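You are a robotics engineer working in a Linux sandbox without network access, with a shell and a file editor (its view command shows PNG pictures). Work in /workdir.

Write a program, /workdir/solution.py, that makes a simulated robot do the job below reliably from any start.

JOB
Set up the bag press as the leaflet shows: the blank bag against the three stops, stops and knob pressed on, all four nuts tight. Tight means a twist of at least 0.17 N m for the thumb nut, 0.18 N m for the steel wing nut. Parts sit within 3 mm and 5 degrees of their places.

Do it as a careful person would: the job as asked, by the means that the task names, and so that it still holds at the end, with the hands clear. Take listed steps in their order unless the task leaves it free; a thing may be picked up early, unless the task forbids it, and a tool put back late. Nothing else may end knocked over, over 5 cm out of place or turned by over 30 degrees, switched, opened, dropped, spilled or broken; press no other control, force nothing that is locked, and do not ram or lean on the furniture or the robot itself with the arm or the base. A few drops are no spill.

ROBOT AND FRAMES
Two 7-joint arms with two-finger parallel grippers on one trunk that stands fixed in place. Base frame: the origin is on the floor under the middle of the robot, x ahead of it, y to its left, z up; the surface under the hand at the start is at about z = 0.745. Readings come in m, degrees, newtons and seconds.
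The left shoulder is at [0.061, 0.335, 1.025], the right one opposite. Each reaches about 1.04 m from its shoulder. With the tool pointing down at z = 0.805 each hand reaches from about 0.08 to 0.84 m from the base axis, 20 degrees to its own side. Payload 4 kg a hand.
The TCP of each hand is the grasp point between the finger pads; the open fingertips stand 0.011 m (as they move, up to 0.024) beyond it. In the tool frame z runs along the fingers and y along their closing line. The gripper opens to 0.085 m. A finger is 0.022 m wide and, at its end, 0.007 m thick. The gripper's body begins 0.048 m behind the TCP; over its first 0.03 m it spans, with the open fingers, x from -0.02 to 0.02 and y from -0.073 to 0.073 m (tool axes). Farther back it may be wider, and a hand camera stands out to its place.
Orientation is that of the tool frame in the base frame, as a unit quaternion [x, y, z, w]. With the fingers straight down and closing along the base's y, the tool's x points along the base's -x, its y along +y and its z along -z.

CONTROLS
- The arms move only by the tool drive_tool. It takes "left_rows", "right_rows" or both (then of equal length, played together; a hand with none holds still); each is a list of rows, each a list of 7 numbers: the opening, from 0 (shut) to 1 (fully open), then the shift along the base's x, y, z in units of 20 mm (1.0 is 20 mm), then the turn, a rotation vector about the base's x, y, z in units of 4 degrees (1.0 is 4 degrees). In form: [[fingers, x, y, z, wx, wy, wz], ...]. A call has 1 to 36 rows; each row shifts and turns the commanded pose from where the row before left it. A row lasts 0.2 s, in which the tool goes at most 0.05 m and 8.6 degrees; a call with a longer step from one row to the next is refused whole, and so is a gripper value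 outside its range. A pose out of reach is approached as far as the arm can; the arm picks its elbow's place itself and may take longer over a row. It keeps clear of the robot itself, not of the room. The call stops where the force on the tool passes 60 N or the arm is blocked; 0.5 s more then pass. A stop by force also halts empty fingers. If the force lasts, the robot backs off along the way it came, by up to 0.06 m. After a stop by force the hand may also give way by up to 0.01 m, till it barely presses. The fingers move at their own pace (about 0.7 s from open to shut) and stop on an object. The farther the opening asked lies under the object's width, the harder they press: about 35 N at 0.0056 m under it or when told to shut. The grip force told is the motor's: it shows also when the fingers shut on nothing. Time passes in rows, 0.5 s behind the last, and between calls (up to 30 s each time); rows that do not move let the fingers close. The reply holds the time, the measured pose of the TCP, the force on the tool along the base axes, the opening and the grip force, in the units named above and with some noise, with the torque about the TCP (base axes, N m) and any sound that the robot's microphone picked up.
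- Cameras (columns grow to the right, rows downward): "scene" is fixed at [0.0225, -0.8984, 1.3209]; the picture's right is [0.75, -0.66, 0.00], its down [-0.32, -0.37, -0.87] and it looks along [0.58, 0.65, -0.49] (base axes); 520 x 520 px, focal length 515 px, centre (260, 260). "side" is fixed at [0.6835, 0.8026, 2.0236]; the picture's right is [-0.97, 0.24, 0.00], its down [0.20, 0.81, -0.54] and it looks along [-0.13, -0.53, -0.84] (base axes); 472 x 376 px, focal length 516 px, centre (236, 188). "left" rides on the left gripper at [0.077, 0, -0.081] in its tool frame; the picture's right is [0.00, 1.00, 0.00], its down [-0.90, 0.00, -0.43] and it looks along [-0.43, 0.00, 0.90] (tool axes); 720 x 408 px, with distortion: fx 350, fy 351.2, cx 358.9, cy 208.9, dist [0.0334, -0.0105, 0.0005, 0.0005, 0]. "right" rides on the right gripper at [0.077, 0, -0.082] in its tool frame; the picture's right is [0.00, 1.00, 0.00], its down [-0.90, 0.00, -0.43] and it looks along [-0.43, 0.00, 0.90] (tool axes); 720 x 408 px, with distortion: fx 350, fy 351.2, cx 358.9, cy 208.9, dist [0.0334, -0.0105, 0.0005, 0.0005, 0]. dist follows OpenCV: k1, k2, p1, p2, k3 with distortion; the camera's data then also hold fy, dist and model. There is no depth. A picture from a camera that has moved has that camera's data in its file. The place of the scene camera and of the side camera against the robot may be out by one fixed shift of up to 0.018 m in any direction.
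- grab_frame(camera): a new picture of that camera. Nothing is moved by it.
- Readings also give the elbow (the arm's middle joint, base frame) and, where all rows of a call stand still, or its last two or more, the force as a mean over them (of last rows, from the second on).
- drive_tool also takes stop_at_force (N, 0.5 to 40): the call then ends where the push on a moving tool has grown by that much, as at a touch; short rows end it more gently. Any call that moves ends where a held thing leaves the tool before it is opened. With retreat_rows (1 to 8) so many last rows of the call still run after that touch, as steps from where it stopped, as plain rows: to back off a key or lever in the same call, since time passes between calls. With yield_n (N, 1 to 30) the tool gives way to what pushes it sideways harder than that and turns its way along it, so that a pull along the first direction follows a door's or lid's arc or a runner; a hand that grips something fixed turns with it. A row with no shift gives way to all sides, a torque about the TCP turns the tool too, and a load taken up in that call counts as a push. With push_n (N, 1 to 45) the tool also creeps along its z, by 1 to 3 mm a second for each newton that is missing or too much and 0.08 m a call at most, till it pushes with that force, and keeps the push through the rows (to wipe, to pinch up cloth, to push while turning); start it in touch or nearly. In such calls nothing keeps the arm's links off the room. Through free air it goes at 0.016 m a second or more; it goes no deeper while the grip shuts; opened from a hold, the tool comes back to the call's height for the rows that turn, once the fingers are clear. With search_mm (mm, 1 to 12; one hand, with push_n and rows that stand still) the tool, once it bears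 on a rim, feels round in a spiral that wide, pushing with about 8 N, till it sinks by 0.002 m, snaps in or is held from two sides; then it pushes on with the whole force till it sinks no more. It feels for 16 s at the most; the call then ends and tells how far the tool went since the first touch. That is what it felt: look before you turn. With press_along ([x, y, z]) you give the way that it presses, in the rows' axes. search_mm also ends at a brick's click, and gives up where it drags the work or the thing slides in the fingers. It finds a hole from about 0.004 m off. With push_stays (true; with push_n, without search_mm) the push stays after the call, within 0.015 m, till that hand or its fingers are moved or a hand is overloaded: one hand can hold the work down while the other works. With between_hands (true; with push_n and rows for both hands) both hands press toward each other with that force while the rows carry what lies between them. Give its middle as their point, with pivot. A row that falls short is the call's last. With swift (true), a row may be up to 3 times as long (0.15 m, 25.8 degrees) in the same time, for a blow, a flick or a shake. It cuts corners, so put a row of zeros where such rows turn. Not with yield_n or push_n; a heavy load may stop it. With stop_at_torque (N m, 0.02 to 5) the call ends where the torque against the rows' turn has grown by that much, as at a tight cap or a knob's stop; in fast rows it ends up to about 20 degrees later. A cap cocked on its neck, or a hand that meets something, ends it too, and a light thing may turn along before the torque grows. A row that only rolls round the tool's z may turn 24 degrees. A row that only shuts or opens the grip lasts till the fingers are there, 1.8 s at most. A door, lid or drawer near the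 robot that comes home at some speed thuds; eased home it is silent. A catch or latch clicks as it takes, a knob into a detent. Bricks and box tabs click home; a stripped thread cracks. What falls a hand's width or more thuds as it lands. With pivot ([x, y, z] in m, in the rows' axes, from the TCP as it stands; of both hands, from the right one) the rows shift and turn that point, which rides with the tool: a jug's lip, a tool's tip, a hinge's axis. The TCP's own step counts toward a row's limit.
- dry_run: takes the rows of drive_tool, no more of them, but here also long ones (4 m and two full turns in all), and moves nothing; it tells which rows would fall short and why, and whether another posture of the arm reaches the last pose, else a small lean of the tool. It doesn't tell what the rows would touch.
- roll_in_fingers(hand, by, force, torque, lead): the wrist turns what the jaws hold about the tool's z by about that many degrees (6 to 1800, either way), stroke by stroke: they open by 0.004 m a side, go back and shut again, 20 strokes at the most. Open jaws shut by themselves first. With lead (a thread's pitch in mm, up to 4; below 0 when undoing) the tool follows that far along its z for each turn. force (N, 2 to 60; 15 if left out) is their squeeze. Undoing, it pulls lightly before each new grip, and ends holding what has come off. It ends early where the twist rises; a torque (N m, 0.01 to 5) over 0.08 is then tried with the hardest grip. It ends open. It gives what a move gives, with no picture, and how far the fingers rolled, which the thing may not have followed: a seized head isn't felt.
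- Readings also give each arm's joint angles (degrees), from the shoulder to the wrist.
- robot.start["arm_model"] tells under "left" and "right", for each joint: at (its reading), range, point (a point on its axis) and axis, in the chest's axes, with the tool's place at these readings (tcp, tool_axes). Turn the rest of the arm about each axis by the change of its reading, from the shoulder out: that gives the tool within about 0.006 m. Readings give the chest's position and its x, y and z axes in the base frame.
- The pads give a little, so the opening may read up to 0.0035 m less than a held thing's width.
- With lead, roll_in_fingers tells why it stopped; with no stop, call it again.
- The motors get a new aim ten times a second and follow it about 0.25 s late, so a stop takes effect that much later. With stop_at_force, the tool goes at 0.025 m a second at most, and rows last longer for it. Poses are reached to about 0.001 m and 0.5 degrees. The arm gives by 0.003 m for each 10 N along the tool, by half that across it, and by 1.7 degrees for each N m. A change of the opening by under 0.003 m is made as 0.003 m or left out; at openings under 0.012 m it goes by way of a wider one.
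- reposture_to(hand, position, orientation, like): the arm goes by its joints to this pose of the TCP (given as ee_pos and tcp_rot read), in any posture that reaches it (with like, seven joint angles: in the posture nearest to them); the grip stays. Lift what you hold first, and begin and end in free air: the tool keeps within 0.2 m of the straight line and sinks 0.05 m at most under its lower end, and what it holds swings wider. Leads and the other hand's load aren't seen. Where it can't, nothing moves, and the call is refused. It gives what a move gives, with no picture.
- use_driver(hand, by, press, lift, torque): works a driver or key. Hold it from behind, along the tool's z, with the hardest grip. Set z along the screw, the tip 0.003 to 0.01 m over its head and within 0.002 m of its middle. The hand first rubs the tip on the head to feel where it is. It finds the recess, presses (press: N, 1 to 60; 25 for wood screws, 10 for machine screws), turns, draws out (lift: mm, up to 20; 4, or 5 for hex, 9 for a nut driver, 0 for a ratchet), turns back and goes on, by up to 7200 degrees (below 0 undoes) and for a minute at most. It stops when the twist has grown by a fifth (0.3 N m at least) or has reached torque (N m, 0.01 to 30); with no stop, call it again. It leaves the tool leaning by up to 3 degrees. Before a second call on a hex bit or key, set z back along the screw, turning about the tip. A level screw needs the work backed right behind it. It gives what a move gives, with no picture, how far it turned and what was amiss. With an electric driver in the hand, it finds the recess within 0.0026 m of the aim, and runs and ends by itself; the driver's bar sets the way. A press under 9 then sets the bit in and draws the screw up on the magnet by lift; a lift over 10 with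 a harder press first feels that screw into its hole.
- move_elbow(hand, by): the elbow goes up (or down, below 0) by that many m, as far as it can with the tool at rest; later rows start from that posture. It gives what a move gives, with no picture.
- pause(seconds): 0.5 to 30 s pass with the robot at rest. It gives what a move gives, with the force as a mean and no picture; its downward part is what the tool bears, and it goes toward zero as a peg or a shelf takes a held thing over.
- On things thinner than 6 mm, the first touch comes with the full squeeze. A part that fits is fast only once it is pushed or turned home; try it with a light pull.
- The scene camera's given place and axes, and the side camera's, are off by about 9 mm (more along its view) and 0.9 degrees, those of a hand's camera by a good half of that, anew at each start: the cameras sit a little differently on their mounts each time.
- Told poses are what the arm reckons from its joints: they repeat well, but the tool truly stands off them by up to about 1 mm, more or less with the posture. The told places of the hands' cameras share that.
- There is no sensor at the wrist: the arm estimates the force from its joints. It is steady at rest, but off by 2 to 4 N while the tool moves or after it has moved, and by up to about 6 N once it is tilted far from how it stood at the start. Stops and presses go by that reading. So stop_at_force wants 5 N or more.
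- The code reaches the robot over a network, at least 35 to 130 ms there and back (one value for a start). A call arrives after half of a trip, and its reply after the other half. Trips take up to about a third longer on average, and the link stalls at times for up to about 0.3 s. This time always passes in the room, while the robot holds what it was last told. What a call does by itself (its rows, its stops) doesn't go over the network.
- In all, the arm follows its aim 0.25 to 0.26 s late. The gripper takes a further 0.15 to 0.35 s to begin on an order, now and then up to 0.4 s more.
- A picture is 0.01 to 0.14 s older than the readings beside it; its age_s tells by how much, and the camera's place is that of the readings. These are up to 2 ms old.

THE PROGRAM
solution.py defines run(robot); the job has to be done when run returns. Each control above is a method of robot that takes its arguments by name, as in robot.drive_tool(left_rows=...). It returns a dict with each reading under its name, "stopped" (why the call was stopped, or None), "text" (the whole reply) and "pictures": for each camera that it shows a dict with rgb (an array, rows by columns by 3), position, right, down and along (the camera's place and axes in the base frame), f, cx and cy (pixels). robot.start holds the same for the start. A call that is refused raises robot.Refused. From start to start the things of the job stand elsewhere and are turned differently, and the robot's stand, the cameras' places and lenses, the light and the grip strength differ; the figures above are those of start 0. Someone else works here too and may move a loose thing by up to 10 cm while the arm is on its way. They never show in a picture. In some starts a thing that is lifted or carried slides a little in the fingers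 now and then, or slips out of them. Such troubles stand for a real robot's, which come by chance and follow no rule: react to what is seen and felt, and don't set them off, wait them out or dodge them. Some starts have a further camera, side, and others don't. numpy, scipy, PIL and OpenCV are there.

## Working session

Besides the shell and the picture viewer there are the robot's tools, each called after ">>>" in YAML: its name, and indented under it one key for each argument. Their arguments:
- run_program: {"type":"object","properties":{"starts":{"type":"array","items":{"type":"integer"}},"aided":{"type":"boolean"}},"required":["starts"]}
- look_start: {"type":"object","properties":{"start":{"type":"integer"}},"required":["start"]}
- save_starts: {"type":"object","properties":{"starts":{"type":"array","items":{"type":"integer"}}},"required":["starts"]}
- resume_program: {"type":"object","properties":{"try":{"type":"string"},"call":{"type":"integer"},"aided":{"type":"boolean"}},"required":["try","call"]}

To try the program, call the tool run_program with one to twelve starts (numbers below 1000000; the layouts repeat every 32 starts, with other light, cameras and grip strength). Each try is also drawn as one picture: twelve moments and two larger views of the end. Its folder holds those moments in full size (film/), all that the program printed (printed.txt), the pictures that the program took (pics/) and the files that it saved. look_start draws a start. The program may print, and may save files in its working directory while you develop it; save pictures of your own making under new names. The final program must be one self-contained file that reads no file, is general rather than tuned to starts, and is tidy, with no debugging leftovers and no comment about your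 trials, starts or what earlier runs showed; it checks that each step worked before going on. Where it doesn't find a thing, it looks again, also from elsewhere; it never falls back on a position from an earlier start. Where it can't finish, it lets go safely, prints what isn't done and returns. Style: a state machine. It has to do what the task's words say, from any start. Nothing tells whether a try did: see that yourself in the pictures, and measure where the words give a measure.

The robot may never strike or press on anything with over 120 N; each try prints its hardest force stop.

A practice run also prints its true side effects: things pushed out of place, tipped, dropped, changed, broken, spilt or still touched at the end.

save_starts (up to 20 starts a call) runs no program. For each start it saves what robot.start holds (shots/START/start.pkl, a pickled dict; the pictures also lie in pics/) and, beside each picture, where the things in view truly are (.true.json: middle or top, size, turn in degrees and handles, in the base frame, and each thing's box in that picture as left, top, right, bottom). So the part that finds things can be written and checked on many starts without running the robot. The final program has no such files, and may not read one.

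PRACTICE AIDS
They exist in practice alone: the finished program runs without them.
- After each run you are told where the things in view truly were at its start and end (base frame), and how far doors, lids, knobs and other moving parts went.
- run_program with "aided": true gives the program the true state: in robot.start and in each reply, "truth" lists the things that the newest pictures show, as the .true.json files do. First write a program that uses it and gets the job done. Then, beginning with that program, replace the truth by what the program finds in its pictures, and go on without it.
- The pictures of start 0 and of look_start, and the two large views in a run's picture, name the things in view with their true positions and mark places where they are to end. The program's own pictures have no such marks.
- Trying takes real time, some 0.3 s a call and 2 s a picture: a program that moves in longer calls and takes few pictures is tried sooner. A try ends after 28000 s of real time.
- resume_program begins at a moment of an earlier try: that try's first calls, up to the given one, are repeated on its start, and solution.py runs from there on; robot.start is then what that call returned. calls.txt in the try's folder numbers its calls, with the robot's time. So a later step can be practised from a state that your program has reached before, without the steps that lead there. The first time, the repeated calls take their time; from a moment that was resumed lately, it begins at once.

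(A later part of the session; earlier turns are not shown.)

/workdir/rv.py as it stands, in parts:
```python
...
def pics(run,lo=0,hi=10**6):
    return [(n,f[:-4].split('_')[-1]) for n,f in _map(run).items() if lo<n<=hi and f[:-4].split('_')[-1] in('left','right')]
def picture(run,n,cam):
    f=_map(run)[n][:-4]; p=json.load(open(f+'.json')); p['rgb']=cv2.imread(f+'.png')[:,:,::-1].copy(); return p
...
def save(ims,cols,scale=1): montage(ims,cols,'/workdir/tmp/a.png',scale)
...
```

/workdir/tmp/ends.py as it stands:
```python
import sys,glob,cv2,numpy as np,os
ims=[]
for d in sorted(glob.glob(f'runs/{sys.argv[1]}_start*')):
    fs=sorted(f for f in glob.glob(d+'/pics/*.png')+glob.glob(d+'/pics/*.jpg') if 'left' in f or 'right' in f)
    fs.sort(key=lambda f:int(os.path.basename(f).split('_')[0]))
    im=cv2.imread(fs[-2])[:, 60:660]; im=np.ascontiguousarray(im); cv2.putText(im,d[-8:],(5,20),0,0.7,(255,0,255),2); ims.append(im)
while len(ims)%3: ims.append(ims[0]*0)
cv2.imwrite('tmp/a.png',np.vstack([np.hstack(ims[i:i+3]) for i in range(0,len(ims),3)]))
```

View /workdir/runs/062_start389/film.png

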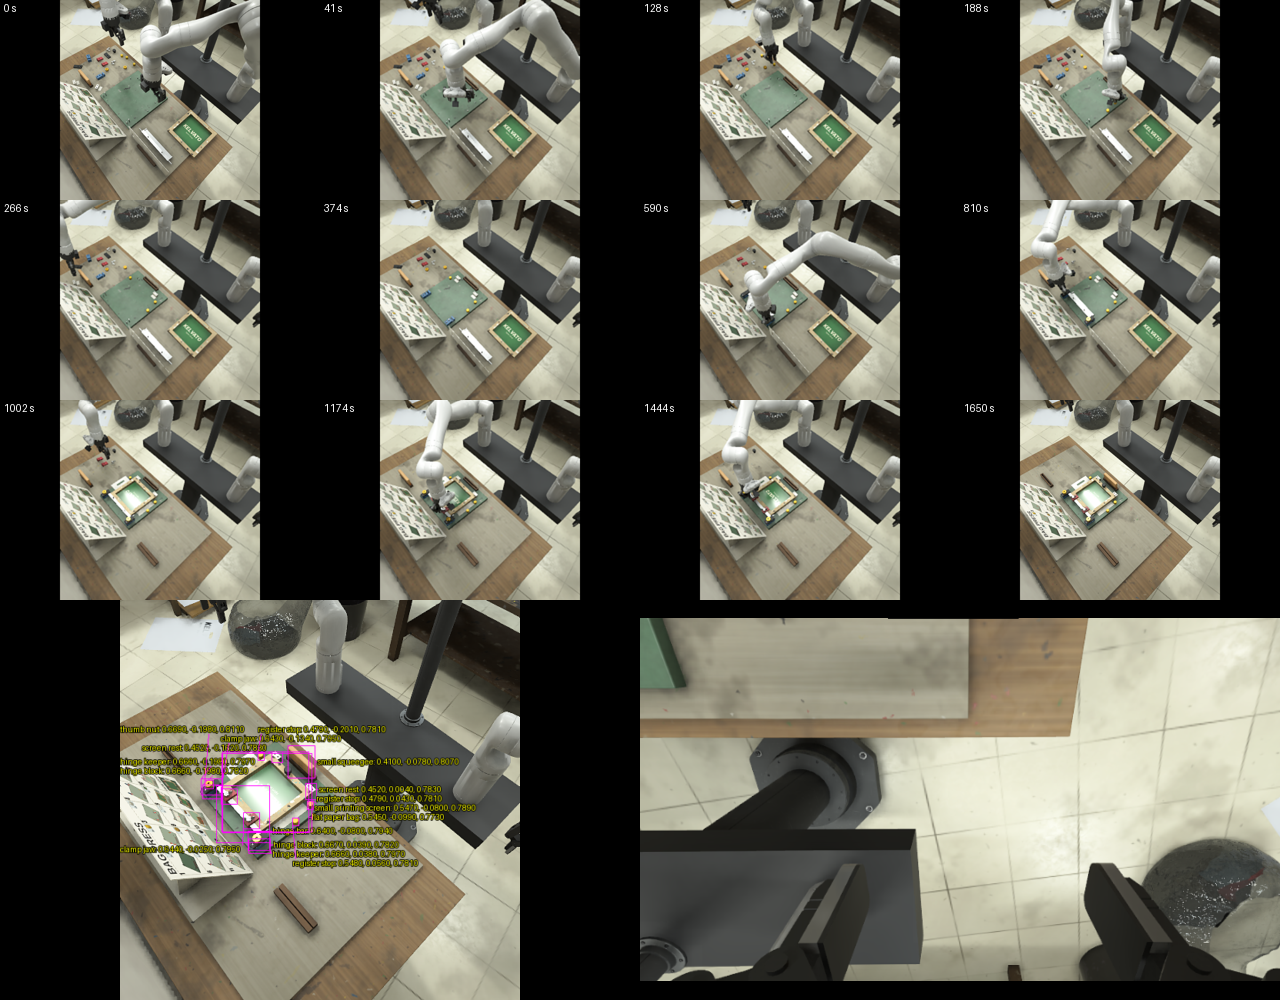

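```bash
cd /workdir && grep -h -i "passed 60\|60 N\|overload\|too high\|force limit" runs/0[3-6]*/log.txt | cut -c1-220 | sed 's/[-0-9.]\+/N/g' | sort | uniq -c | sort -rn | head; grep -h "pressed" runs/06[01]*/log.txt | cut -c1-120 | head -70; cat exp/../src/../build.py | head -80
```

```text
     16    MISS [N N N] [N N N] [N N N] stops so far: N, the hardest at N N
     12    STOPPED stopped in row N (right hand): the force on the tool passed its limit at N N (the readings are from after the stop)
      7    TEXT (the right tool went since the first touch: [N, N, N] stops so far: N, the hardest at N N)
      1    go failed True stopped in row N (right hand): the force on the tool passed its limit at N N (the readings are from after the stop) [N N N]
      1    TEXT (the left tool went since the first touch: [N, N, N] stops so far: N, the hardest at N N)
   pressed [1.013 -0.201 0.571] [-2.2 -0.8 3.3] True
   pressed [0.026 0.129 0.371] [-0.2 1 2.3] True
   pressed [-0.133 -0.231 0.371] [-2.4 0.8 1.6] True
   pressed [0.398 0.936 0.369] [-1.1 -0.5 2.0] True
   pressed [0.519 0.161 0.271] [-1.5 -0.3 3.4] True
   pressed [0.518 0.186 0.371] [-1.6 0.1 2.3] True
   pressed [-0.271 -0.302 -0.629] [-1.6 0.1 2.2] True
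   pressed [0.635 0.177 -0.63] [-0.8 -0.3 3.4] True
   pressed [-0.171 -0.15 0.571] [-1.2 -2.6 3.0] True
   pressed [0.156 -0.268 0.171] [-1.2 -1 1.6] True
   pressed [0.51 -0.139 0.171] [-0.7 -0.3 1.4] True
   pressed [0.185 0.322 0.269] [-1.2 -1.2 3.3] True
   pressed [0.016 -0.741 0.769] [-2.5 -0.9 4.4] True
   pressed [0.446 0.169 0.071] [-0.9 -0.6 5.0] True
   pressed [0.219 -0.079 -0.029] [-1.6 1.5 5.7] True
   pressed [0.298 -0.325 -0.03] [-2.9 -0.5 5.4] True
   pressed [0.659 -0.283 -0.529] [-0.1 -0.3 3.5] True
   pressed [0.745 0.077 -0.329] [-0.9 -0.3 3.7] True
   pressed [0.492 -0.755 0.271] [-2.4 -0.4 2.8] True
   pressed [0.67 0.386 0.07] [-0.6 -1.4 3.0] True
   pressed [-0.432 0.502 0.071] [-1.5 0.9 3.4] True
   pressed [0.09 -0.273 0.171] [-1.5 -1.1 4.0] True
   pressed [0.066 -0.961 0.171] [-1.8 0 4.5] True
   pressed [-0.158 -0.131 -0.13] [-1.5 -1.7 5.4] True
   pressed [0.2 0.327 0.071] [-2.1 -2.1 4.1] True
   pressed [0.783 0.226 0.271] [0.5 -1.6 3.3] True
   pressed [0.61 -0.219 -0.029] [-0.3 -2.1 5.0] True
   pressed [0.112 0.351 0.07] [-0.9 -3.3 6.1] True
   pressed [-0.663 0.462 0.071] [-3.8 -0.1 2.0] True
   pressed [0.72 -0.697 -0.029] [-0.6 0.7 2.3] True
   pressed [-0.386 -0.089 0.371] [-2.8 1.1 6.1] True
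   pressed [0.081 0.385 0.369] [1 1.1 6.3] True
   pressed [0.184 0.476 -0.029] [-0.9 -1.2 2.5] True
   pressed [0.006 -0.007 -0.129] [0.6 -2.8 3.1] True
   pressed [0.564 -0.507 0.171] [0.3 0.4 1.8] True
   pressed [0.667 0.429 -0.23] [0.2 -1.4 4.4] True
   pressed [0.293 0.035 0.071] [-1.8 -1.2 2.1] True
   pressed [-0.154 0.424 -0.129] [-1.5 -0.4 1] True
   pressed [0.012 0.051 0.371] [-0.8 -1.6 1.5] True
   pressed [-0.559 0.22 0.07] [-3.6 -1.4 2.9] True
   pressed [0.034 -0.976 0.071] [-1.3 0.5 3.6] True
   pressed [-0.366 0.081 0.271] [-0.7 3.0 3.9] True
   pressed [0.768 -0.999 0.171] [2.0 1.9 2.2] True
   pressed [-0.762 0.134 -0.03] [0.5 0.3 3.1] True
   pressed [0.497 -0.561 -0.029] [0.3 -0.4 3.4] True
   pressed [0.05 0.241 0.171] [-0.5 -0.7 3.3] True
   pressed [-0.583 0.778 0.171] [-2.6 -0.5 4.8] True
   pressed [-0.515 -0.073 0.268] [-2.2 -2.2 3.3] True
   pressed [0.293 0.452 0.871] [-2.6 -1.7 3.7] True
   pressed [-0.449 -0.53 0.571] [-1.8 -1.6 3.2] True
   pressed [0.645 0.331 0.571] [-0.3 -2.7 4.8] True
   pressed [0.972 0.04 0.77] [-0.9 -2.7 4.3] True
   pressed [-0.056 -0.483 0.171] [-1.7 -0.9 3.8] True
   pressed [1.161 -0.407 0.271] [-1 -1.6 2.8] True
   pressed [0.699 -0.348 -0.129] [0.3 -1.2 5.2] True
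   pressed [0.242 -0.038 0.071] [-0.8 -1 4.1] True
"""build.py            -> lib.py and final solution.py (no #DEV lines)
   build.py dev [extra.py] -> solution.py with logging and checkpoints"""
import glob,sys
s=''.join(open(f).read() for f in sorted(glob.glob('/workdir/src/*.py')))
clean=''.join(l for l in s.splitlines(True) if not l.rstrip().endswith('#DEV'))
open('/workdir/lib.py','w').write(clean)
if len(sys.argv)>1:
    s+='\n\n'+open('/workdir/exp/devwrap.py').read()
    for f in sys.argv[2:]: s+='\n\n'+open(f).read()
    open('/workdir/solution.py','w').write(s)
else: open('/workdir/solution.py','w').write(clean)
```

```bash
cd /workdir && for f in $(grep -l "passed its limit\|stops so far" runs/0[3-6]*/log.txt); do echo "== $f"; awk '/^[a-z_]+ /{st=$0} /passed its limit|stops so far/{print "   [" substr(st,1,40) "] " substr($0,1,150)}' $f | head -4; done 2>/dev/null | head -90
```

```text
== runs/030_start133/log.txt
   [grasp wing nut #262 t478 v55 right]    STOPPED stopped in row 1 (right hand): the force on the tool passed its limit at 60 N (the readings are from after the stop)
   [carry wing nut #268 t490 v56 right]    MISS [2.3 1.42 1.716] [0.262 0.399 -0.131] [-0.2 0.8 -0.5] stops so far: 1, the hardest at 60 N
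== runs/030_start149/log.txt
   [seat jaw #197 t358 v42 right]    STOPPED stopped in row 2 (right hand): the force on the tool passed its limit at 60 N (the readings are from after the stop)
== runs/035_start233/log.txt
   [grasp wing nut #750 t1544 v105 right]    STOPPED stopped in row 1 (right hand): the force on the tool passed its limit at 60 N (the readings are from after the stop)
   [carry wing nut #756 t1558 v106 right]    MISS [1.498 0.659 2.9] [-0.085 -0.092 -0.154] [-0.4 -2.1 -1.5] stops so far: 1, the hardest at 60 N
   [seat squeegee #886 t1830 v121 right]    TEXT (the right tool went since the first touch: [-0.0047, -0.0019, -0.0013] stops so far: 1, the hardest at 60 N)
   [seat squeegee #886 t1830 v121 right]    MISS [-1.196 -1.295 -3.3] [-0.253 0.576 0.387] [0.6 -2.5 -0.8] stops so far: 1, the hardest at 60 N
== runs/037_start261/log.txt
   [grasp wing nut #600 t1100 v85 right]    STOPPED stopped in row 1 (right hand): the force on the tool passed its limit at 60 N (the readings are from after the stop)
   [grasp wing nut #733 t1370 v95 right]    STOPPED stopped in row 1 (right hand): the force on the tool passed its limit at 60 N (the readings are from after the stop)
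   [seat squeegee #883 t1647 v111 right]    TEXT (the right tool went since the first touch: [-0.0004, 0.0004, -0.0014] stops so far: 2, the hardest at 60 N)
   [seat squeegee #883 t1647 v111 right]    MISS [-2.2 -2.5 1] [0.162 0.001 0] [-2.4 -1.9 -1.9] stops so far: 2, the hardest at 60 N
== runs/039_start288/log.txt
   [grasp wing nut #689 t1408 v98 right]    STOPPED stopped in row 1 (right hand): the force on the tool passed its limit at 60 N (the readings are from after the stop)
   [seat squeegee #857 t1770 v118 left]    TEXT (the left tool went since the first touch: [-0.002, 0.0006, -0.0005] stops so far: 1, the hardest at 60 N)
   [seat squeegee #857 t1770 v118 left]    MISS [0.749 3.1 0.802] [0.435 -0.462 0.582] [2.3 1.4 -0.3] stops so far: 1, the hardest at 60 N
   [check squeegee #865 t1803 v118 left]    MISS [0.347 2.9 0.448] [0.729 -0.567 0.486] [1.2 1.8 -0.5] stops so far: 1, the hardest at 60 N
== runs/053_start324/log.txt
   [grasp wing nut #648 t1199 v92 right]    STOPPED stopped in row 1 (right hand): the force on the tool passed its limit at 60 N (the readings are from after the stop)
   [grasp wing nut #648 t1199 v92 right]    STOPPED stopped in row 1 (right hand): the force on the tool passed its limit at 60 N (the readings are from after the stop)
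   [carry wing nut #654 t1208 v93 right]    STOPPED stopped in row 1 (right hand): the force on the tool passed its limit at 60 N (the readings are from after the stop)
   [carry wing nut #654 t1208 v93 right]    go failed True stopped in row 1 (right hand): the force on the tool passed its limit at 60 N (the readings are from after the stop) [-0.001 0.017 0
== runs/053_start331/log.txt
   [grasp wing nut #923 t2076 v100 right]    STOPPED stopped in row 1 (right hand): the force on the tool passed its limit at 60 N (the readings are from after the stop)
   [seat wing nut #949 t2118 v106 right]    TEXT (the right tool went since the first touch: [0.0002, -0.001, -0.0001] stops so far: 1, the hardest at 60 N)
   [seat squeegee #1090 t2424 v118 right]    MISS [0.662 -3.5 0.34] [-0.516 0.159 -0.085] [0 -6.7 -0.7] stops so far: 1, the hardest at 60 N
   [seat squeegee #1090 t2424 v118 right]    MISS [0.862 -2.9 0.396] [-0.573 0.082 -0.159] [2.1 -5.3 -0.7] stops so far: 1, the hardest at 60 N
== runs/054_start320/log.txt
   [grasp wing nut #929 t2270 v18 right]    STOPPED stopped in row 1 (right hand): the force on the tool passed its limit at 60 N (the readings are from after the stop)
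== runs/055_start335/log.txt
   [carry wing nut #959 t2074 v107 left]    MISS [-5.1 8.1 -23.3] [0.642 1.788 -0.527] [1.3 7.0 -11.6] stops so far: 1
   [grasp wing nut #1070 t2720 v113 right]    MISS [0.942 -0.459 6.0] [0.162 0 -0.116] [-1.3 2.1 7.4] stops so far: 2
== runs/055_start338/log.txt
   [grasp wing nut #619 t1234 v84 right]    STOPPED stopped in row 1 (right hand): the force on the tool passed its limit at 60 N (the readings are from after the stop)
== runs/057_start367/log.txt
   [lay_bag bag #269 t532 v45 left]    STOPPED stopped in row 20 (left hand): the force on the tool passed its limit at 73 N (the readings are from after the stop)
   [lay_bag bag #269 t532 v45 left]    MISS [-20.4 0.547 -39.7] [-0.081 -0.241 0.165] [-1 1.7 3.6] stops so far: 1, the hardest at 73 N
   [align_bag bag #274 t543 v45 left]    MISS [3.0 -2.1 -4.7] [-0.081 -0.405 -0.162] [1.5 0.6 -2.5] stops so far: 1, the hardest at 73 N
```

>>> run_program:
  starts: [392,393,394,396,397,401,402]

```text
start 392: the program ran to its end; ended at 1799 s after 962 calls; force stops 0; side effects: none; picture: runs/063_start392/film.png
truly, at the start (base frame, m): screen rest middle [0.481, -0.332, 0.765], turned -150.0 degrees; screen rest middle [0.427, -0.495, 0.765], turned 146.0 degrees; hinge block middle [0.534, -0.225, 0.764], turned -6.0 degrees; hinge block middle [0.689, -0.343, 0.764], turned 176.0 degrees; hinge bar middle [0.588, 0.282, 0.776], turned -90.0 degrees; hinge keeper middle [0.682, -0.416, 0.758], turned 180.0 degrees; hinge keeper middle [0.743, -0.325, 0.758], turned 23.0 degrees; flat paper bag middle [0.654, 0.29, 0.815], turned -90.0 degrees; small printing screen middle [0.398, 0.335, 0.768], turned 0.0 degrees; clamp jaw middle [0.479, -0.382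, 0.759], turned -90.0 degrees; clamp jaw middle [0.479, -0.444, 0.759], turned -90.0 degrees; small squeegee middle [0.647, -0.34, 0.789], turned -90.0 degrees; register stop middle [0.36, -0.245, 0.763], turned -90.0 degrees; register stop middle [0.33, -0.307, 0.763], turned 105.0 degrees; register stop middle [0.36, -0.369, 0.763], turned -90.0 degrees; thumb nut middle [0.416, -0.229, 0.762], turned -28.0 degrees
truly, at the end (base frame, m): screen rest middle [0.401, 0.053, 0.783], turned -90.0 degrees; screen rest middle [0.401, -0.113, 0.783], turned -91.0 degrees; hinge block middle [0.616, 0.089, 0.782], turned -92.0 degrees; hinge block middle [0.615, -0.147, 0.782], turned -90.0 degrees; hinge bar middle [0.59, -0.03, 0.794], turned -90.0 degrees; hinge keeper middle [0.616, -0.148, 0.797], turned -90.0 degrees; hinge keeper middle [0.616, 0.089, 0.797], turned -93.0 degrees; flat paper bag middle [0.495, -0.048, 0.773], turned -90.0 degrees; small printing screen middle [0.497, -0.03, 0.789], turned -90.0 degrees; clamp jaw middle [0.595, 0.024, 0.795], turned -90.0 degrees; clamp jaw middle [0.594, -0.085, 0.795], turned -90.0 degrees; small squeegee middle [0.36, -0.03, 0.807], turned 90.0 degrees; register stop middle [0.498, 0.106, 0.781], turned -4.0 degrees; register stop middle [0.428, 0.093, 0.781], turned 87.0 degrees; register stop middle [0.428, -0.151, 0.781], turned 9.0 degrees; thumb nut middle [0.619, 0.089, 0.81], turned 36.0 degrees
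bag: it slipped out of the fingers
wing nut: it slipped out of the fingers
wing nut: the fingers did not shut on it
The bag press is set up.

start 393: the program ran to its end; ended at 1673 s after 880 calls; force stops 0; side effects: none; picture: runs/063_start393/film.png
truly, at the start (base frame, m): screen rest middle [0.674, -0.23, 0.765], turned -115.0 degrees; screen rest middle [0.591, -0.479, 0.765], turned 164.0 degrees; hinge block middle [0.61, -0.245, 0.764], turned -90.0 degrees; hinge block middle [0.587, -0.316, 0.764], turned 160.0 degrees; hinge bar middle [0.638, 0.282, 0.776], turned -90.0 degrees; hinge keeper middle [0.761, -0.377, 0.758], turned -2.0 degrees; hinge keeper middle [0.505, -0.5, 0.758], turned -167.0 degrees; flat paper bag middle [0.704, 0.29, 0.815], turned -90.0 degrees; small printing screen middle [0.495, 0.282, 0.768], turned -90.0 degrees; clamp jaw middle [0.529, -0.382, 0.759], turned -90.0 degrees; clamp jaw middle [0.529, -0.444, 0.759], turned -90.0 degrees; small squeegee middle [0.662, -0.404, 0.787], turned -93.0 degrees; register stop middle [0.41, -0.245, 0.763], turned -90.0 degrees; register stop middle [0.366, -0.284, 0.763], turned 157.0 degrees; register stop middle [0.381, -0.37, 0.763], turned 82.0 degrees; thumb nut middle [0.467, -0.245, 0.762], turned -90.0 degrees
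truly, at the end (base frame, m): screen rest middle [0.451, 0.054, 0.783], turned -90.0 degrees; screen rest middle [0.451, -0.112, 0.783], turned -90.0 degrees; hinge block middle [0.665, 0.089, 0.782], turned -93.0 degrees; hinge block middle [0.665, -0.148, 0.782], turned -89.0 degrees; hinge bar middle [0.64, -0.029, 0.794], turned -90.0 degrees; hinge keeper middle [0.665, 0.089, 0.797], turned -90.0 degrees; hinge keeper middle [0.665, -0.147, 0.797], turned -90.0 degrees; flat paper bag middle [0.545, -0.048, 0.773], turned -90.0 degrees; small printing screen middle [0.546, -0.03, 0.789], turned -90.0 degrees; clamp jaw middle [0.643, 0.026, 0.795], turned -90.0 degrees; clamp jaw middle [0.643, -0.085, 0.795], turned -90.0 degrees; small squeegee middle [0.408, -0.028, 0.807], turned 90.0 degrees; register stop middle [0.548, 0.106, 0.781], turned 175.0 degrees; register stop middle [0.478, 0.093, 0.781], turned -124.0 degrees; register stop middle [0.478, -0.151, 0.781], turned 72.0 degrees; thumb nut middle [0.669, 0.089, 0.81], turned -19.0 degrees
The bag press is set up.

start 394: the program ran to its end; ended at 1897 s after 975 calls; force stops 0; side effects: none; picture: runs/063_start394/film.png
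truly, at the start (base frame, m): screen rest middle [0.433, -0.257, 0.765], turned 160.0 degrees; screen rest middle [0.562, -0.27, 0.765], turned -14.0 degrees; hinge block middle [0.778, -0.308, 0.764], turned 24.0 degrees; hinge block middle [0.625, -0.3, 0.764], turned -135.0 degrees; hinge bar middle [0.54, 0.224, 0.776], turned -176.0 degrees; hinge keeper middle [0.677, -0.155, 0.758], turned 95.0 degrees; hinge keeper middle [0.374, -0.341, 0.758], turned 95.0 degrees; flat paper bag middle [0.704, 0.34, 0.815], turned -90.0 degrees; small printing screen middle [0.461, 0.377, 0.768], turned -10.0 degrees; clamp jaw middle [0.529, -0.332, 0.759], turned -90.0 degrees; clamp jaw middle [0.529, -0.394, 0.759], turned -90.0 degrees; small squeegee middle [0.665, -0.443, 0.787], turned 58.0 degrees; register stop middle [0.379, -0.175, 0.763], turned 24.0 degrees; register stop middle [0.386, -0.283, 0.763], turned -31.0 degrees; register stop middle [0.427, -0.327, 0.763], turned 32.0 degrees; thumb nut middle [0.457, -0.201, 0.762], turned -111.0 degrees
truly, at the end (base frame, m): screen rest middle [0.45, 0.103, 0.783], turned -90.0 degrees; screen rest middle [0.451, -0.062, 0.783], turned -90.0 degrees; hinge block middle [0.665, -0.098, 0.782], turned -89.0 degrees; hinge block middle [0.665, 0.139, 0.782], turned -90.0 degrees; hinge bar middle [0.639, 0.019, 0.794], turned -90.0 degrees; hinge keeper middle [0.665, 0.139, 0.797], turned -93.0 degrees; hinge keeper middle [0.665, -0.098, 0.797], turned -88.0 degrees; flat paper bag middle [0.544, 0.002, 0.773], turned -90.0 degrees; small printing screen middle [0.546, 0.02, 0.789], turned -90.0 degrees; clamp jaw middle [0.642, -0.036, 0.795], turned -90.0 degrees; clamp jaw middle [0.643, 0.073,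 0.795], turned -90.0 degrees; small squeegee middle [0.408, 0.022, 0.807], turned 91.0 degrees; register stop middle [0.547, 0.155, 0.781], turned 74.0 degrees; register stop middle [0.477, 0.142, 0.781], turned 34.0 degrees; register stop middle [0.478, -0.102, 0.781], turned 51.0 degrees; thumb nut middle [0.668, 0.138, 0.81], turned -3.0 degrees
keeper: it slipped out of the fingers
bag: it slipped out of the fingers
jaw: it slipped out of the fingers
jaw: the hinge bar is not where it was seen
The bag press is set up.

start 396: the program ran to its end; ended at 1499 s after 803 calls; force stops 0; side effects: none; picture: runs/063_start396/film.png
truly, at the start (base frame, m): screen rest middle [0.529, -0.25, 0.765], turned -90.0 degrees; screen rest middle [0.36, -0.391, 0.765], turned 44.0 degrees; hinge block middle [0.593, -0.219, 0.764], turned -54.0 degrees; hinge block middle [0.614, -0.33, 0.764], turned 139.0 degrees; hinge bar middle [0.638, 0.282, 0.776], turned -90.0 degrees; hinge keeper middle [0.597, -0.387, 0.758], turned 92.0 degrees; hinge keeper middle [0.625, -0.481, 0.758], turned 49.0 degrees; flat paper bag middle [0.704, 0.29, 0.815], turned -90.0 degrees; small printing screen middle [0.476, 0.285, 0.768], turned 112.0 degrees; clamp jaw middle [0.529, -0.382, 0.759], turned -90.0 degrees; clamp jaw middle [0.529, -0.444, 0.759], turned -90.0 degrees; small squeegee middle [0.784, -0.376, 0.787], turned 170.0 degrees; register stop middle [0.367, -0.284, 0.763], turned 40.0 degrees; register stop middle [0.41, -0.307, 0.763], turned -90.0 degrees; register stop middle [0.41, -0.369, 0.763], turned -90.0 degrees; thumb nut middle [0.467, -0.245, 0.762], turned -90.0 degrees
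truly, at the end (base frame, m): screen rest middle [0.45, 0.054, 0.783], turned -91.0 degrees; screen rest middle [0.45, -0.112, 0.783], turned -90.0 degrees; hinge block middle [0.665, 0.089, 0.782], turned -93.0 degrees; hinge block middle [0.665, -0.148, 0.782], turned -90.0 degrees; hinge bar middle [0.639, -0.03, 0.794], turned -90.0 degrees; hinge keeper middle [0.665, 0.088, 0.797], turned -90.0 degrees; hinge keeper middle [0.665, -0.147, 0.797], turned -90.0 degrees; flat paper bag middle [0.549, -0.045, 0.782], turned -88.0 degrees; small printing screen middle [0.502, 0.073, 0.807], turned -111.0 degrees; clamp jaw middle [0.529, -0.382, 0.759], turned -90.0 degrees; clamp jaw middle [0.529, -0.444, 0.759], turned -90.0 degrees; small squeegee middle [0.784, -0.376, 0.787], turned 170.0 degrees; register stop middle [0.478, -0.151, 0.781], turned 173.0 degrees; register stop middle [0.547, 0.105, 0.781], turned -173.0 degrees; register stop middle [0.478, 0.092, 0.782], turned -28.0 degrees; thumb nut middle [0.668, 0.088, 0.81], turned -152.0 degrees
stop: it slipped out of the fingers
hinge bar: it slipped out of the fingers
screen: it does not sit at its place
screen: it meets something on its way in
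screen: it meets something on its way in
screen: it meets something on its way in
screen: it meets something on its way in
screen: it does not sit at its place
screen: it meets something on its way in
screen: it slipped out of the fingers
Not done: screen, jaw, jaw, wing nut, wing nut, knob, squeegee

start 397: the program ran to its end; ended at 1615 s after 861 calls; force stops 0; side effects: none; picture: runs/063_start397/film.png
truly, at the start (base frame, m): screen rest middle [0.667, -0.536, 0.765], turned -60.0 degrees; screen rest middle [0.375, -0.362, 0.765], turned 161.0 degrees; hinge block middle [0.59, -0.309, 0.764], turned 78.0 degrees; hinge block middle [0.61, -0.357, 0.764], turned -90.0 degrees; hinge bar middle [0.638, 0.232, 0.776], turned -90.0 degrees; hinge keeper middle [0.61, -0.419, 0.758], turned -90.0 degrees; hinge keeper middle [0.537, -0.379, 0.758], turned 115.0 degrees; flat paper bag middle [0.704, 0.24, 0.815], turned -90.0 degrees; small printing screen middle [0.468, 0.326, 0.768], turned 9.0 degrees; clamp jaw middle [0.529, -0.432, 0.759], turned -90.0 degrees; clamp jaw middle [0.529, -0.494, 0.759], turned -90.0 degrees; small squeegee middle [0.723, -0.436, 0.787], turned -118.0 degrees; register stop middle [0.41, -0.295, 0.763], turned -90.0 degrees; register stop middle [0.423, -0.346, 0.763], turned -146.0 degrees; register stop middle [0.372, -0.414, 0.763], turned -104.0 degrees; thumb nut middle [0.478, -0.281, 0.762], turned 121.0 degrees
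truly, at the end (base frame, m): screen rest middle [0.45, -0.162, 0.783], turned -90.0 degrees; screen rest middle [0.45, 0.004, 0.783], turned -90.0 degrees; hinge block middle [0.665, 0.039, 0.782], turned -93.0 degrees; hinge block middle [0.665, -0.198, 0.782], turned -90.0 degrees; hinge bar middle [0.639, -0.077, 0.794], turned -90.0 degrees; hinge keeper middle [0.665, -0.198, 0.797], turned -90.0 degrees; hinge keeper middle [0.665, 0.039, 0.797], turned -92.0 degrees; flat paper bag middle [0.544, -0.098, 0.773], turned -90.0 degrees; small printing screen middle [0.545, -0.077, 0.789], turned -90.0 degrees; clamp jaw middle [0.643, -0.022, 0.795], turned -90.0 degrees; clamp jaw middle [0.642, -0.132, 0.795], turned -90.0 degrees; small squeegee middle [0.408, -0.078, 0.807], turned -90.0 degrees; register stop middle [0.547, 0.056, 0.781], turned -179.0 degrees; register stop middle [0.478, 0.043, 0.781], turned -114.0 degrees; register stop middle [0.478, -0.201, 0.781], turned -112.0 degrees; thumb nut middle [0.668, 0.039, 0.81], turned -148.0 degrees
The bag press is set up.

start 401: the program ran to its end; ended at 1896 s after 944 calls; force stops 0; side effects: none; picture: runs/063_start401/film.png
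truly, at the start (base frame, m): screen rest middle [0.622, -0.241, 0.765], turned -107.0 degrees; screen rest middle [0.402, -0.062, 0.762], turned -173.0 degrees; hinge block middle [0.418, -0.377, 0.764], turned -132.0 degrees; hinge block middle [0.59, -0.448, 0.764], turned 149.0 degrees; hinge bar middle [0.688, 0.332, 0.776], turned -90.0 degrees; hinge keeper middle [0.803, -0.369, 0.758], turned -47.0 degrees; hinge keeper middle [0.726, -0.416, 0.758], turned 162.0 degrees; flat paper bag middle [0.754, 0.34, 0.815], turned -90.0 degrees; small printing screen middle [0.545, 0.332, 0.768], turned -90.0 degrees; clamp jaw middle [0.579, -0.332, 0.759], turned -90.0 degrees; clamp jaw middle [0.579, -0.394, 0.759], turned -90.0 degrees; small squeegee middle [0.702, -0.218, 0.787], turned 54.0 degrees; register stop middle [0.432, -0.224, 0.763], turned 76.0 degrees; register stop middle [0.444, -0.259, 0.763], turned -13.0 degrees; register stop middle [0.443, -0.304, 0.763], turned -127.0 degrees; thumb nut middle [0.497, -0.192, 0.762], turned -149.0 degrees
truly, at the end (base frame, m): screen rest middle [0.5, 0.104, 0.783], turned -90.0 degrees; screen rest middle [0.5, -0.063, 0.783], turned -90.0 degrees; hinge block middle [0.714, 0.139, 0.782], turned -93.0 degrees; hinge block middle [0.714, -0.098, 0.782], turned -89.0 degrees; hinge bar middle [0.688, 0.021, 0.794], turned -90.0 degrees; hinge keeper middle [0.715, 0.139, 0.797], turned -92.0 degrees; hinge keeper middle [0.715, -0.097, 0.797], turned -91.0 degrees; flat paper bag middle [0.594, 0.001, 0.773], turned -90.0 degrees; small printing screen middle [0.595, 0.02, 0.789], turned -90.0 degrees; clamp jaw middle [0.692, 0.076, 0.795], turned -89.0 degrees; clamp jaw middle [0.692, -0.034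, 0.795], turned -90.0 degrees; small squeegee middle [0.458, 0.022, 0.807], turned 90.0 degrees; register stop middle [0.597, 0.155, 0.781], turned 126.0 degrees; register stop middle [0.527, 0.142, 0.781], turned -18.0 degrees; register stop middle [0.527, -0.102, 0.781], turned 150.0 degrees; thumb nut middle [0.718, 0.138, 0.81], turned -41.0 degrees
The bag press is set up.

start 402: the program ran to its end; ended at 2244 s after 981 calls; force stops 0; side effects: none; picture: runs/063_start402/film.png
truly, at the start (base frame, m): screen rest middle [0.69, -0.341, 0.765], turned -119.0 degrees; screen rest middle [0.412, -0.413, 0.765], turned 108.0 degrees; hinge block middle [0.702, -0.421, 0.764], turned 1.0 degrees; hinge block middle [0.65, -0.418, 0.764], turned 16.0 degrees; hinge bar middle [0.688, 0.232, 0.776], turned -90.0 degrees; hinge keeper middle [0.416, -0.318, 0.758], turned 2.0 degrees; hinge keeper middle [0.692, -0.52, 0.758], turned -58.0 degrees; flat paper bag middle [0.754, 0.24, 0.815], turned -90.0 degrees; small printing screen middle [0.514, 0.185, 0.768], turned 89.0 degrees; clamp jaw middle [0.579, -0.432, 0.759], turned -90.0 degrees; clamp jaw middle [0.579, -0.494, 0.759], turned -90.0 degrees; small squeegee middle [0.792, -0.48, 0.787], turned 175.0 degrees; register stop middle [0.46, -0.295, 0.763], turned -90.0 degrees; register stop middle [0.454, -0.333, 0.763], turned -96.0 degrees; register stop middle [0.464, -0.448, 0.763], turned 132.0 degrees; thumb nut middle [0.517, -0.295, 0.762], turned -90.0 degrees
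truly, at the end (base frame, m): screen rest middle [0.501, 0.004, 0.783], turned -89.0 degrees; screen rest middle [0.5, -0.163, 0.783], turned -91.0 degrees; hinge block middle [0.714, -0.199, 0.782], turned -90.0 degrees; hinge block middle [0.715, 0.037, 0.782], turned -87.0 degrees; hinge bar middle [0.688, -0.081, 0.794], turned -91.0 degrees; hinge keeper middle [0.715, 0.037, 0.797], turned -89.0 degrees; hinge keeper middle [0.714, -0.199, 0.797], turned -91.0 degrees; flat paper bag middle [0.593, -0.099, 0.773], turned -90.0 degrees; small printing screen middle [0.595, -0.081, 0.789], turned -91.0 degrees; clamp jaw middle [0.693, -0.026, 0.795], turned -91.0 degrees; clamp jaw middle [0.692, -0.136, 0.795], turned -91.0 degrees; small squeegee middle [0.458, -0.079, 0.807], turned -90.0 degrees; register stop middle [0.597, 0.055, 0.781], turned -33.0 degrees; register stop middle [0.528, 0.042, 0.781], turned -82.0 degrees; register stop middle [0.527, -0.202, 0.781], turned -168.0 degrees; thumb nut middle [0.718, 0.038, 0.81], turned -6.0 degrees
rest: no hand can take the rest
rest: the fingers did not shut on it
rest: it is not where it was seen
hinge bar: it slipped out of the fingers
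The bag press is set up.
```

```bash
cd /workdir && cat > tmp/q1.py <<'EOF'
from rv import *
run='063_start396'
P=pics(run); print(P[-60:])
ims=[]
for n,c in P[-60:-36]:
    p=picture(run,n,c); im=p['rgb'][:,:,::-1].copy(); cv2.putText(im,f'{n} {c}',(10,30),0,1,(0,0,255),2); ims.append(im)
save(ims,4,0.65)
EOF
./py tmp/q1.py
```

```text
[(545, 'left'), (547, 'left'), (564, 'left'), (566, 'left'), (568, 'left'), (570, 'left'), (572, 'left'), (574, 'left'), (576, 'left'), (578, 'left'), (580, 'left'), (586, 'left'), (606, 'left'), (608, 'left'), (610, 'left'), (612, 'left'), (614, 'left'), (616, 'left'), (618, 'left'), (620, 'left'), (622, 'left'), (628, 'left'), (643, 'left'), (645, 'left'), (647, 'left'), (649, 'left'), (651, 'left'), (653, 'left'), (655, 'left'), (661, 'left'), (676, 'left'), (678, 'left'), (680, 'left'), (682, 'left'), (684, 'left'), (690, 'left'), (705, 'left'), (707, 'left'), (709, 'left'), (711, 'left'), (713, 'left'), (719, 'left'), (734, 'left'), (736, 'left'), (738, 'left'), (740, 'left'), (742, 'left'), (744, 'left'), (746, 'left'), (752, 'left'), (770, 'left'), (772, 'left'), (774, 'left'), (776, 'left'), (778, 'left'), (780, 'left'), (782, 'left'), (784, 'left'), (786, 'left'), (792, 'left')]
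```

View /workdir/tmp/a.png

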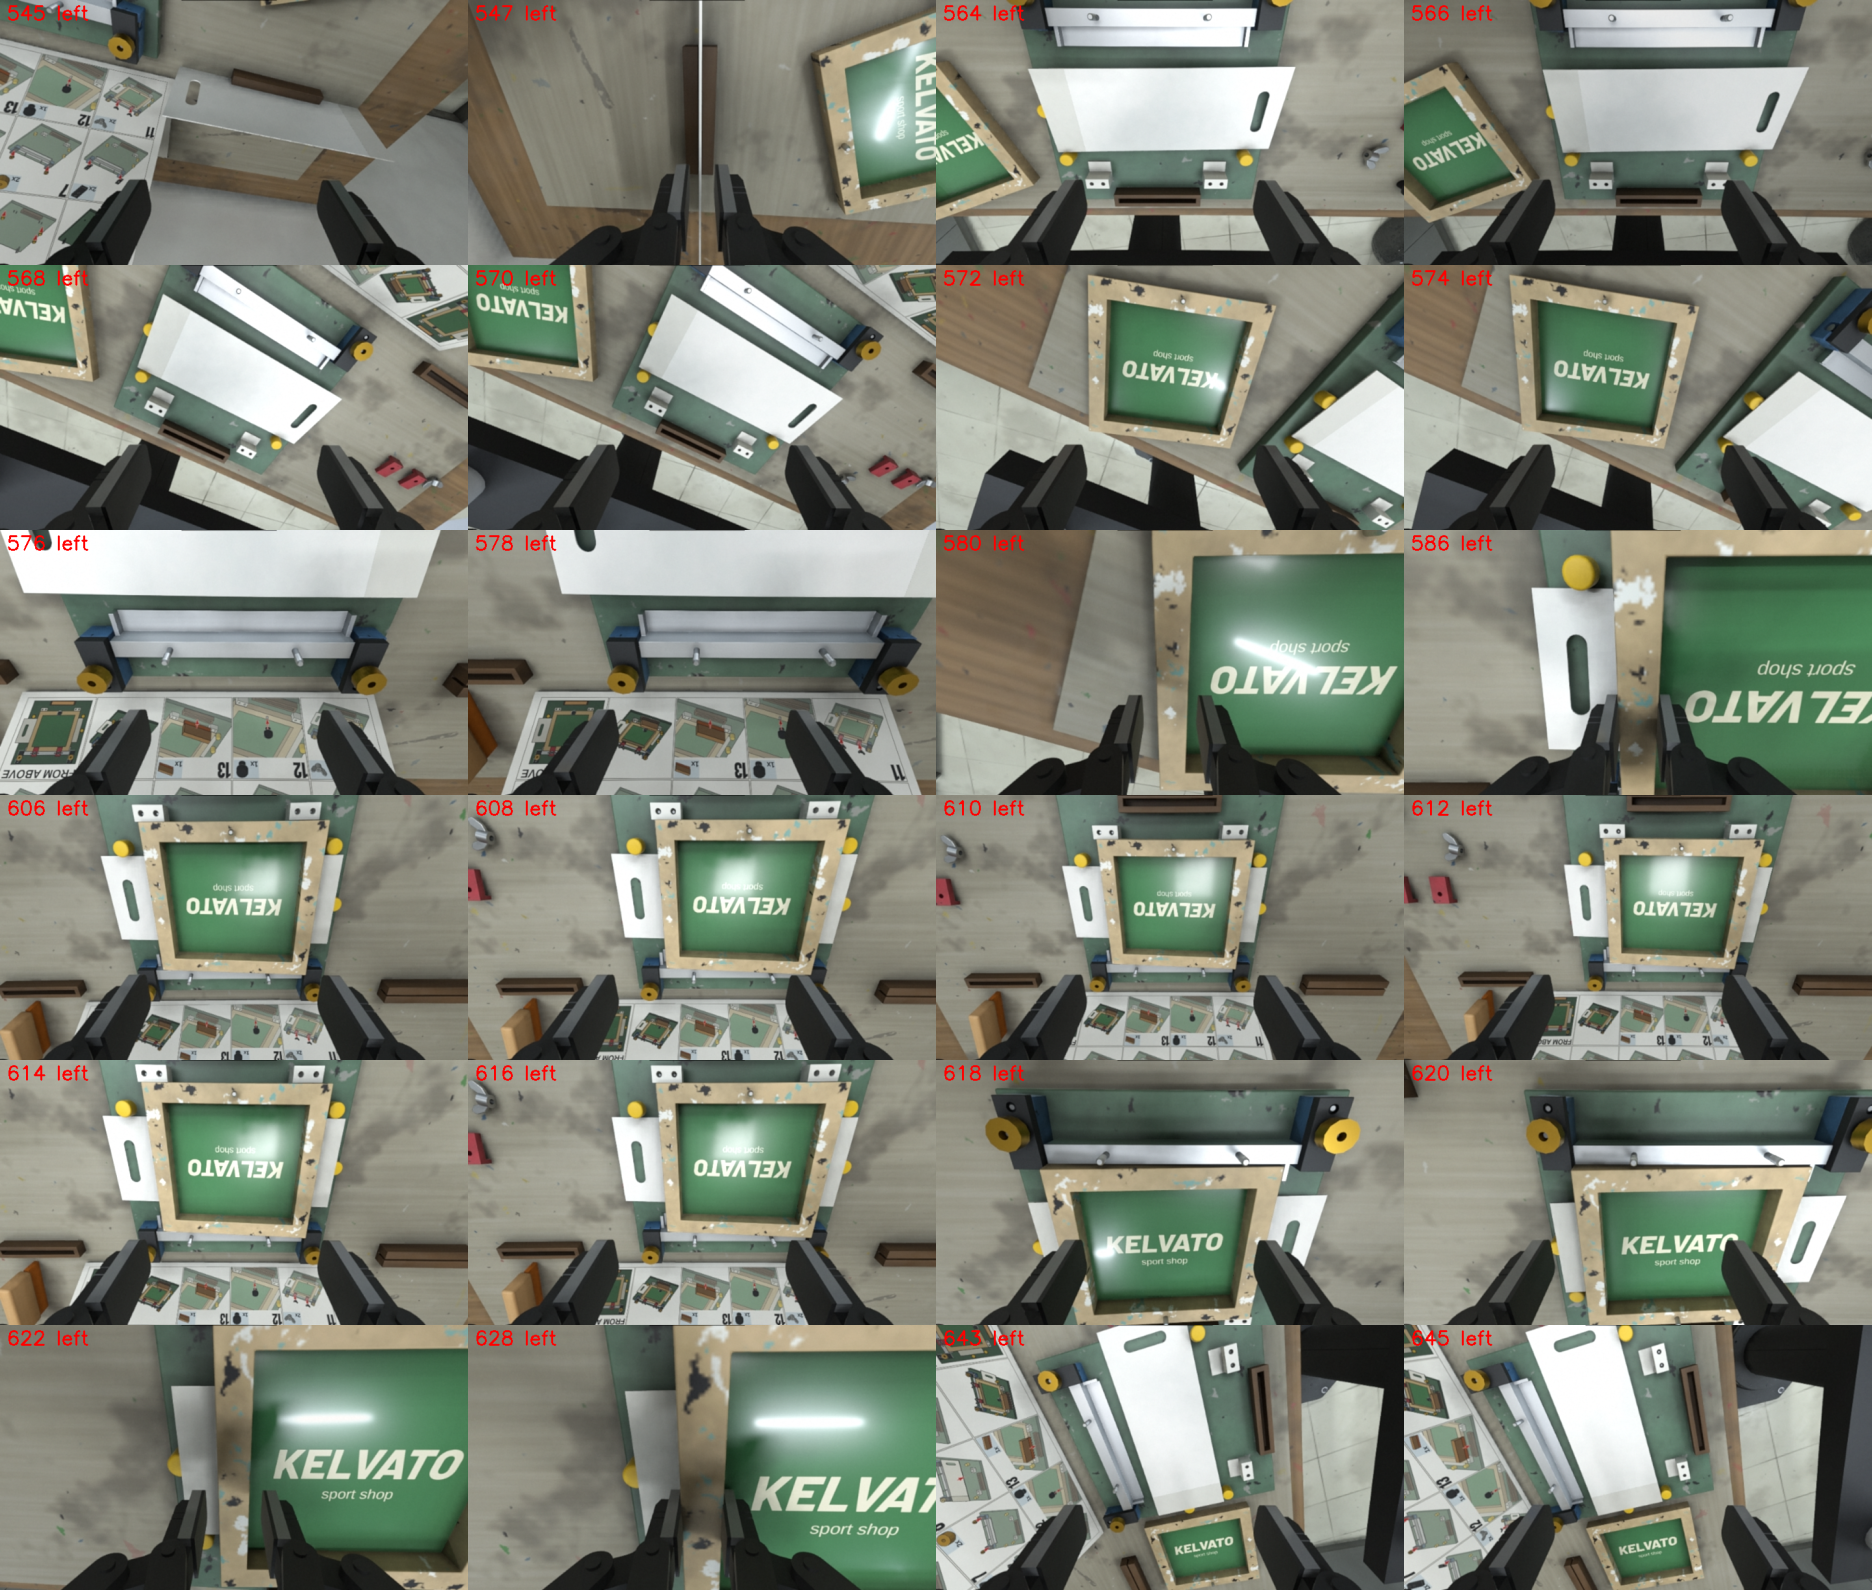

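```bash
cd /workdir && for f in runs/0[3-6]*/log.txt; do awk -v f=$f '/^lay_bag/{g=1} g&&/^   bag \[/{print f, $0; g=0}' $f; done | sed 's/runs.//; s/.log.txt//' | cut -c1-90 | tail -90; grep -n -A28 "^lay_bag" runs/061_start379/log.txt | cut -c1-160; ./py tmp/ends.py 063
```

```text
031_start132    bag [1.869 0.042 0.018] 0.023 1.233
031_start142    bag [11.9 -0.467 0.013] 0.186 1.178
031_start161    bag [0.933 0.167 0.024] 0.059 1.067
031_start180    bag [1.18 1.124 -0.023] 0.104 1.209
032_start160    bag [3.9 0.62 -0.032] 0.208 1.311
032_start162    bag [2.5 0.446 -0.001] -0.083 1.299
032_start163    bag [1.876 0.17 -0.019] 0.127 1.318
032_start171    bag [0.524 0.643 0.043] 0.142 1.27
035_start230    bag [1.464 2.2 -0.032] 0.137 1.219
035_start231    bag [4.5 0.306 -0.031] 0.185 1.297
035_start232    bag [2.6 0.575 -0.041] 0.139 1.256
035_start233    bag [2.2 1.066 -0.015] 0.251 1.284
035_start237    bag [-0.154 3.2 0.02] 0.803 1.231
035_start240    bag [1.248 0.451 0.019] -0.115 1.287
035_start242    bag [2.1 0.348 0.013] -0.022 1.31
037_start257    bag [1.782 1.778 -0.009] -0.035 1.31
037_start261    bag [0.766 1.032 -0.01] 0.045 1.07
037_start266    bag [-0.539 -20.6 -0.001] -0.17 0.473
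037_start268    bag [3.2 -0.093 0.034] 0.012 1.301
037_start273    bag [2.2 0.665 -0.023] 0.159 1.285
038_start275    bag [-0.085 0.189 -0.032] 0.163 1.284
038_start278    bag [0.753 0.339 0.032] -0.109 1.303
038_start280    bag [1.727 0.828 0.052] 0.055 1.289
038_start281    bag [3.1 1.026 0.014] 0.038 1.277
038_start282    bag [5.4 -0.057 0.038] 0.158 1.312
038_start283    bag [3.0 1.656 -0.041] -0.115 1.268
038_start284    bag [0.543 3.0 0.005] 0.458 1.31
039_start276    bag [1.12 0.367 0.036] 0.069 1.296
039_start277    bag [3.3 0.032 -0.035] 0.101 1.303
039_start279    bag [1.108 0.175 -0.033] 0.044 1.256
039_start285    bag [1.696 1.083 -0.029] 0.162 1.322
039_start286    bag [1.519 0.608 -0.018] 0.147 1.306
039_start288    bag [1.292 1.11 0.001] 0.09 1.315
040_start291    bag [1.234 1.85 0.006] -0.157 1.319
040_start292    bag [1.867 1.66 0.01] -0.09 1.318
040_start298    bag [-0.568 1.334 -0.024] -0.224 1.314
040_start299    bag [2.1 2.5 0.031] -0.744 1.198
040_start302    bag [2.2 0.47 0.028] 0.061 1.31
040_start303    bag [2.2 0.893 0.019] 0.044 1.195
040_start319    bag [2.7 1.483 -0.026] -0.234 1.31
041_start19    bag [4.3 0.281 -0.035] 0.194 1.286
041_start21    bag [2.5 0.546 0.008] 0.076 1.316
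041_start5    bag [4.2 0.816 -0.007] 0.03 1.304
041_start9    bag [3.8 0.137 0.011] 0.145 1.275
042_start321    bag [0.746 3.0 -0.023] -0.32 1.177
042_start325    bag [2.5 2.6 -0.021] 0.102 1.316
042_start326    bag [2.2 0.794 -0.006] 0.022 1.31
042_start327    bag [1.772 0.75 -0.051] 0.074 1.297
042_start328    bag [2.3 0.637 -0.002] 0.14 1.218
042_start329    bag [4.4 1.847 -0.05] 0.027 1.241
044_start240    bag [1.7 0.575 0.03] 0 1.308
044_start285    bag [1.734 0.904 -0.014] 0.178 1.327
044_start288    bag [4.8 0.478 -0.011] 0.314 1.315
044_start291    bag [2.9 0.975 0.021] 0.051 1.331
044_start322    bag [1.392 0.478 0.039] 0.118 1.281
044_start326    bag [3.7 0.242 -0.004] -0.139 1.32
044_start327    bag [1.431 1.106 -0.049] 0.05 1.305
052_start285    bag [1.606 1.768 0.01] 0.238 1.286
053_start320    bag [1.186 1.757 0.011] -0.271 1.312
053_start323    bag [0.63 0.599 0.01] 0.056 1.32
053_start324    bag [5.1 2.4 0.029] 0.134 1.252
053_start330    bag [1.69 -0.101 0.028] 0.091 1.272
053_start331    bag [-0.702 0.844 0.04] -0.298 1.273
053_start332    bag [2.4 2.4 -0.043] -0.123 1.314
053_start333    bag [0.655 0.931 0.001] -0.039 1.299
055_start334    bag [3.8 1.262 0.034] 0.227 1.311
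055_start335    bag [0.176 0.478 -0.005] 0.073 1.293
055_start337    bag [4.3 0.884 -0.043] 0.147 1.26
055_start338    bag [1.555 0.853 -0.043] 0.037 1.284
055_start339    bag [0.315 1.001 -0.003] 0.142 1.315
055_start340    bag [1.745 0.356 0.015] -0.064 1.33
057_start366    bag [-19.6 4.1 -0.005] -0.319 0.591
057_start367    bag [11.6 34.3 -0.001] -0.031 0.602
060_start376    bag [4.2 0.741 -0.009] -0.088 1.281
060_start377    bag [2.6 0.193 0.025] 0.192 1.29
060_start378    bag [5.1 1.242 0.001] 0.014 1.272
060_start395    bag [-0.491 0.075 -0.007] -0.003 1.307
060_start398    bag [3.1 2.3 -0.035] -0.031 1.275
060_start399    bag [0.418 0.868 0.021] 0.08 1.283
060_start407    bag [1.558 0.413 0.042] -0.077 1.251
061_start379    bag [2.9 0.786 -0.011] 0.049 1.325
061_start380    bag [1.859 0.384 0.005] -0.064 1.307
061_start381    bag [1.804 0.174 0.026] -0.049 1.238
061_start382    bag [3.8 0.872 -0.011] -0.142 1.322
061_start383    bag [4.4 1.001 -0.002] -0.244 1.323
061_start384    bag [1.957 0.459 0.011] 0.143 1.304
061_start400    bag [2.4 0.744 -0.004] 0.059 1.312
318:lay_bag bag #487 t1073 v61 left
319-   lower 18.0 [0.376 0.104 0.175] [-2.1 -0.6 -0.2]
320-   lower 16.0 [0.376 0.104 0.175] [-1.8 0.7 -0.2]
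321-   lower 14.0 [0.276 0.104 -0.125] [-2.0 1.1 -0.1]
322-   lower 12.0 [0.176 0.104 -0.025] [-2.4 0.9 0.5]
323-   lower 10.0 [-0.624 -0.496 -0.325] [-3.8 0.4 0.2]
324-   lower 8.0 [0.076 -0.096 0.475] [-2.2 0.7 -0.7]
325-   lower 6.0 [-0.224 -0.496 0.075] [-2.8 0.1 -1.6]
326-   lower 4.0 [-0.224 -0.596 -0.025] [-2.7 -0.7 -1.2]
327-   lower 2.0 [-0.124 -0.396 -0.125] [-2.9 -1.7 0.1]
328-   lower 0 [-0.124 -0.496 0.375] [-2.5 -1.5 0.2]
329-align_bag bag #501 t1092 v61 left
330-   bag [2.9 0.786 -0.011] 0.049 1.325
331-nudge_bag bag #505 t1096 v62 left
332-   nudged (145 0 0) [0.033 7.4 -0] [-0.457 0.013 0] -2.3 [-2.1 -3.2 0]
333-align_bag bag #509 t1108 v62 left
334-   bag [-0.787 0.644 -0.003] -0.014 1.32
335-nudge_bag bag #513 t1112 v63 left
336-   nudged (-137 57.5 0) [-5.2 0.02 0] [0.352 0.057 0.8] 0.072 [-1.2 -1.5 0.6]
337-align_bag bag #517 t1124 v63 left
338-   bag [-0.614 -0.157 0.002] 0.398 1.317
339-choose screen #521 t1129 v64 left
340-inspect screen #521 t1129 v64 left
341-   inspect screen ([-0.157 0.198 -0.452] [0.394 0.232 0.753] -90.0 0.087 0.991)
342-plan screen #525 t1137 v65 left
343-   transfer left final 0.237 w 20.0 pick [0.394 0.142 0.784] -0.05 [0.054 -0.068 0] put [0.443 -0.171 0.806] -0.237 [-0 0 0]
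344-sight_bar screen #525 t1137 v65 left
345-   base [0.624 2.2 0.001] 0.737
346-grasp screen #529 t1143 v66 left
```

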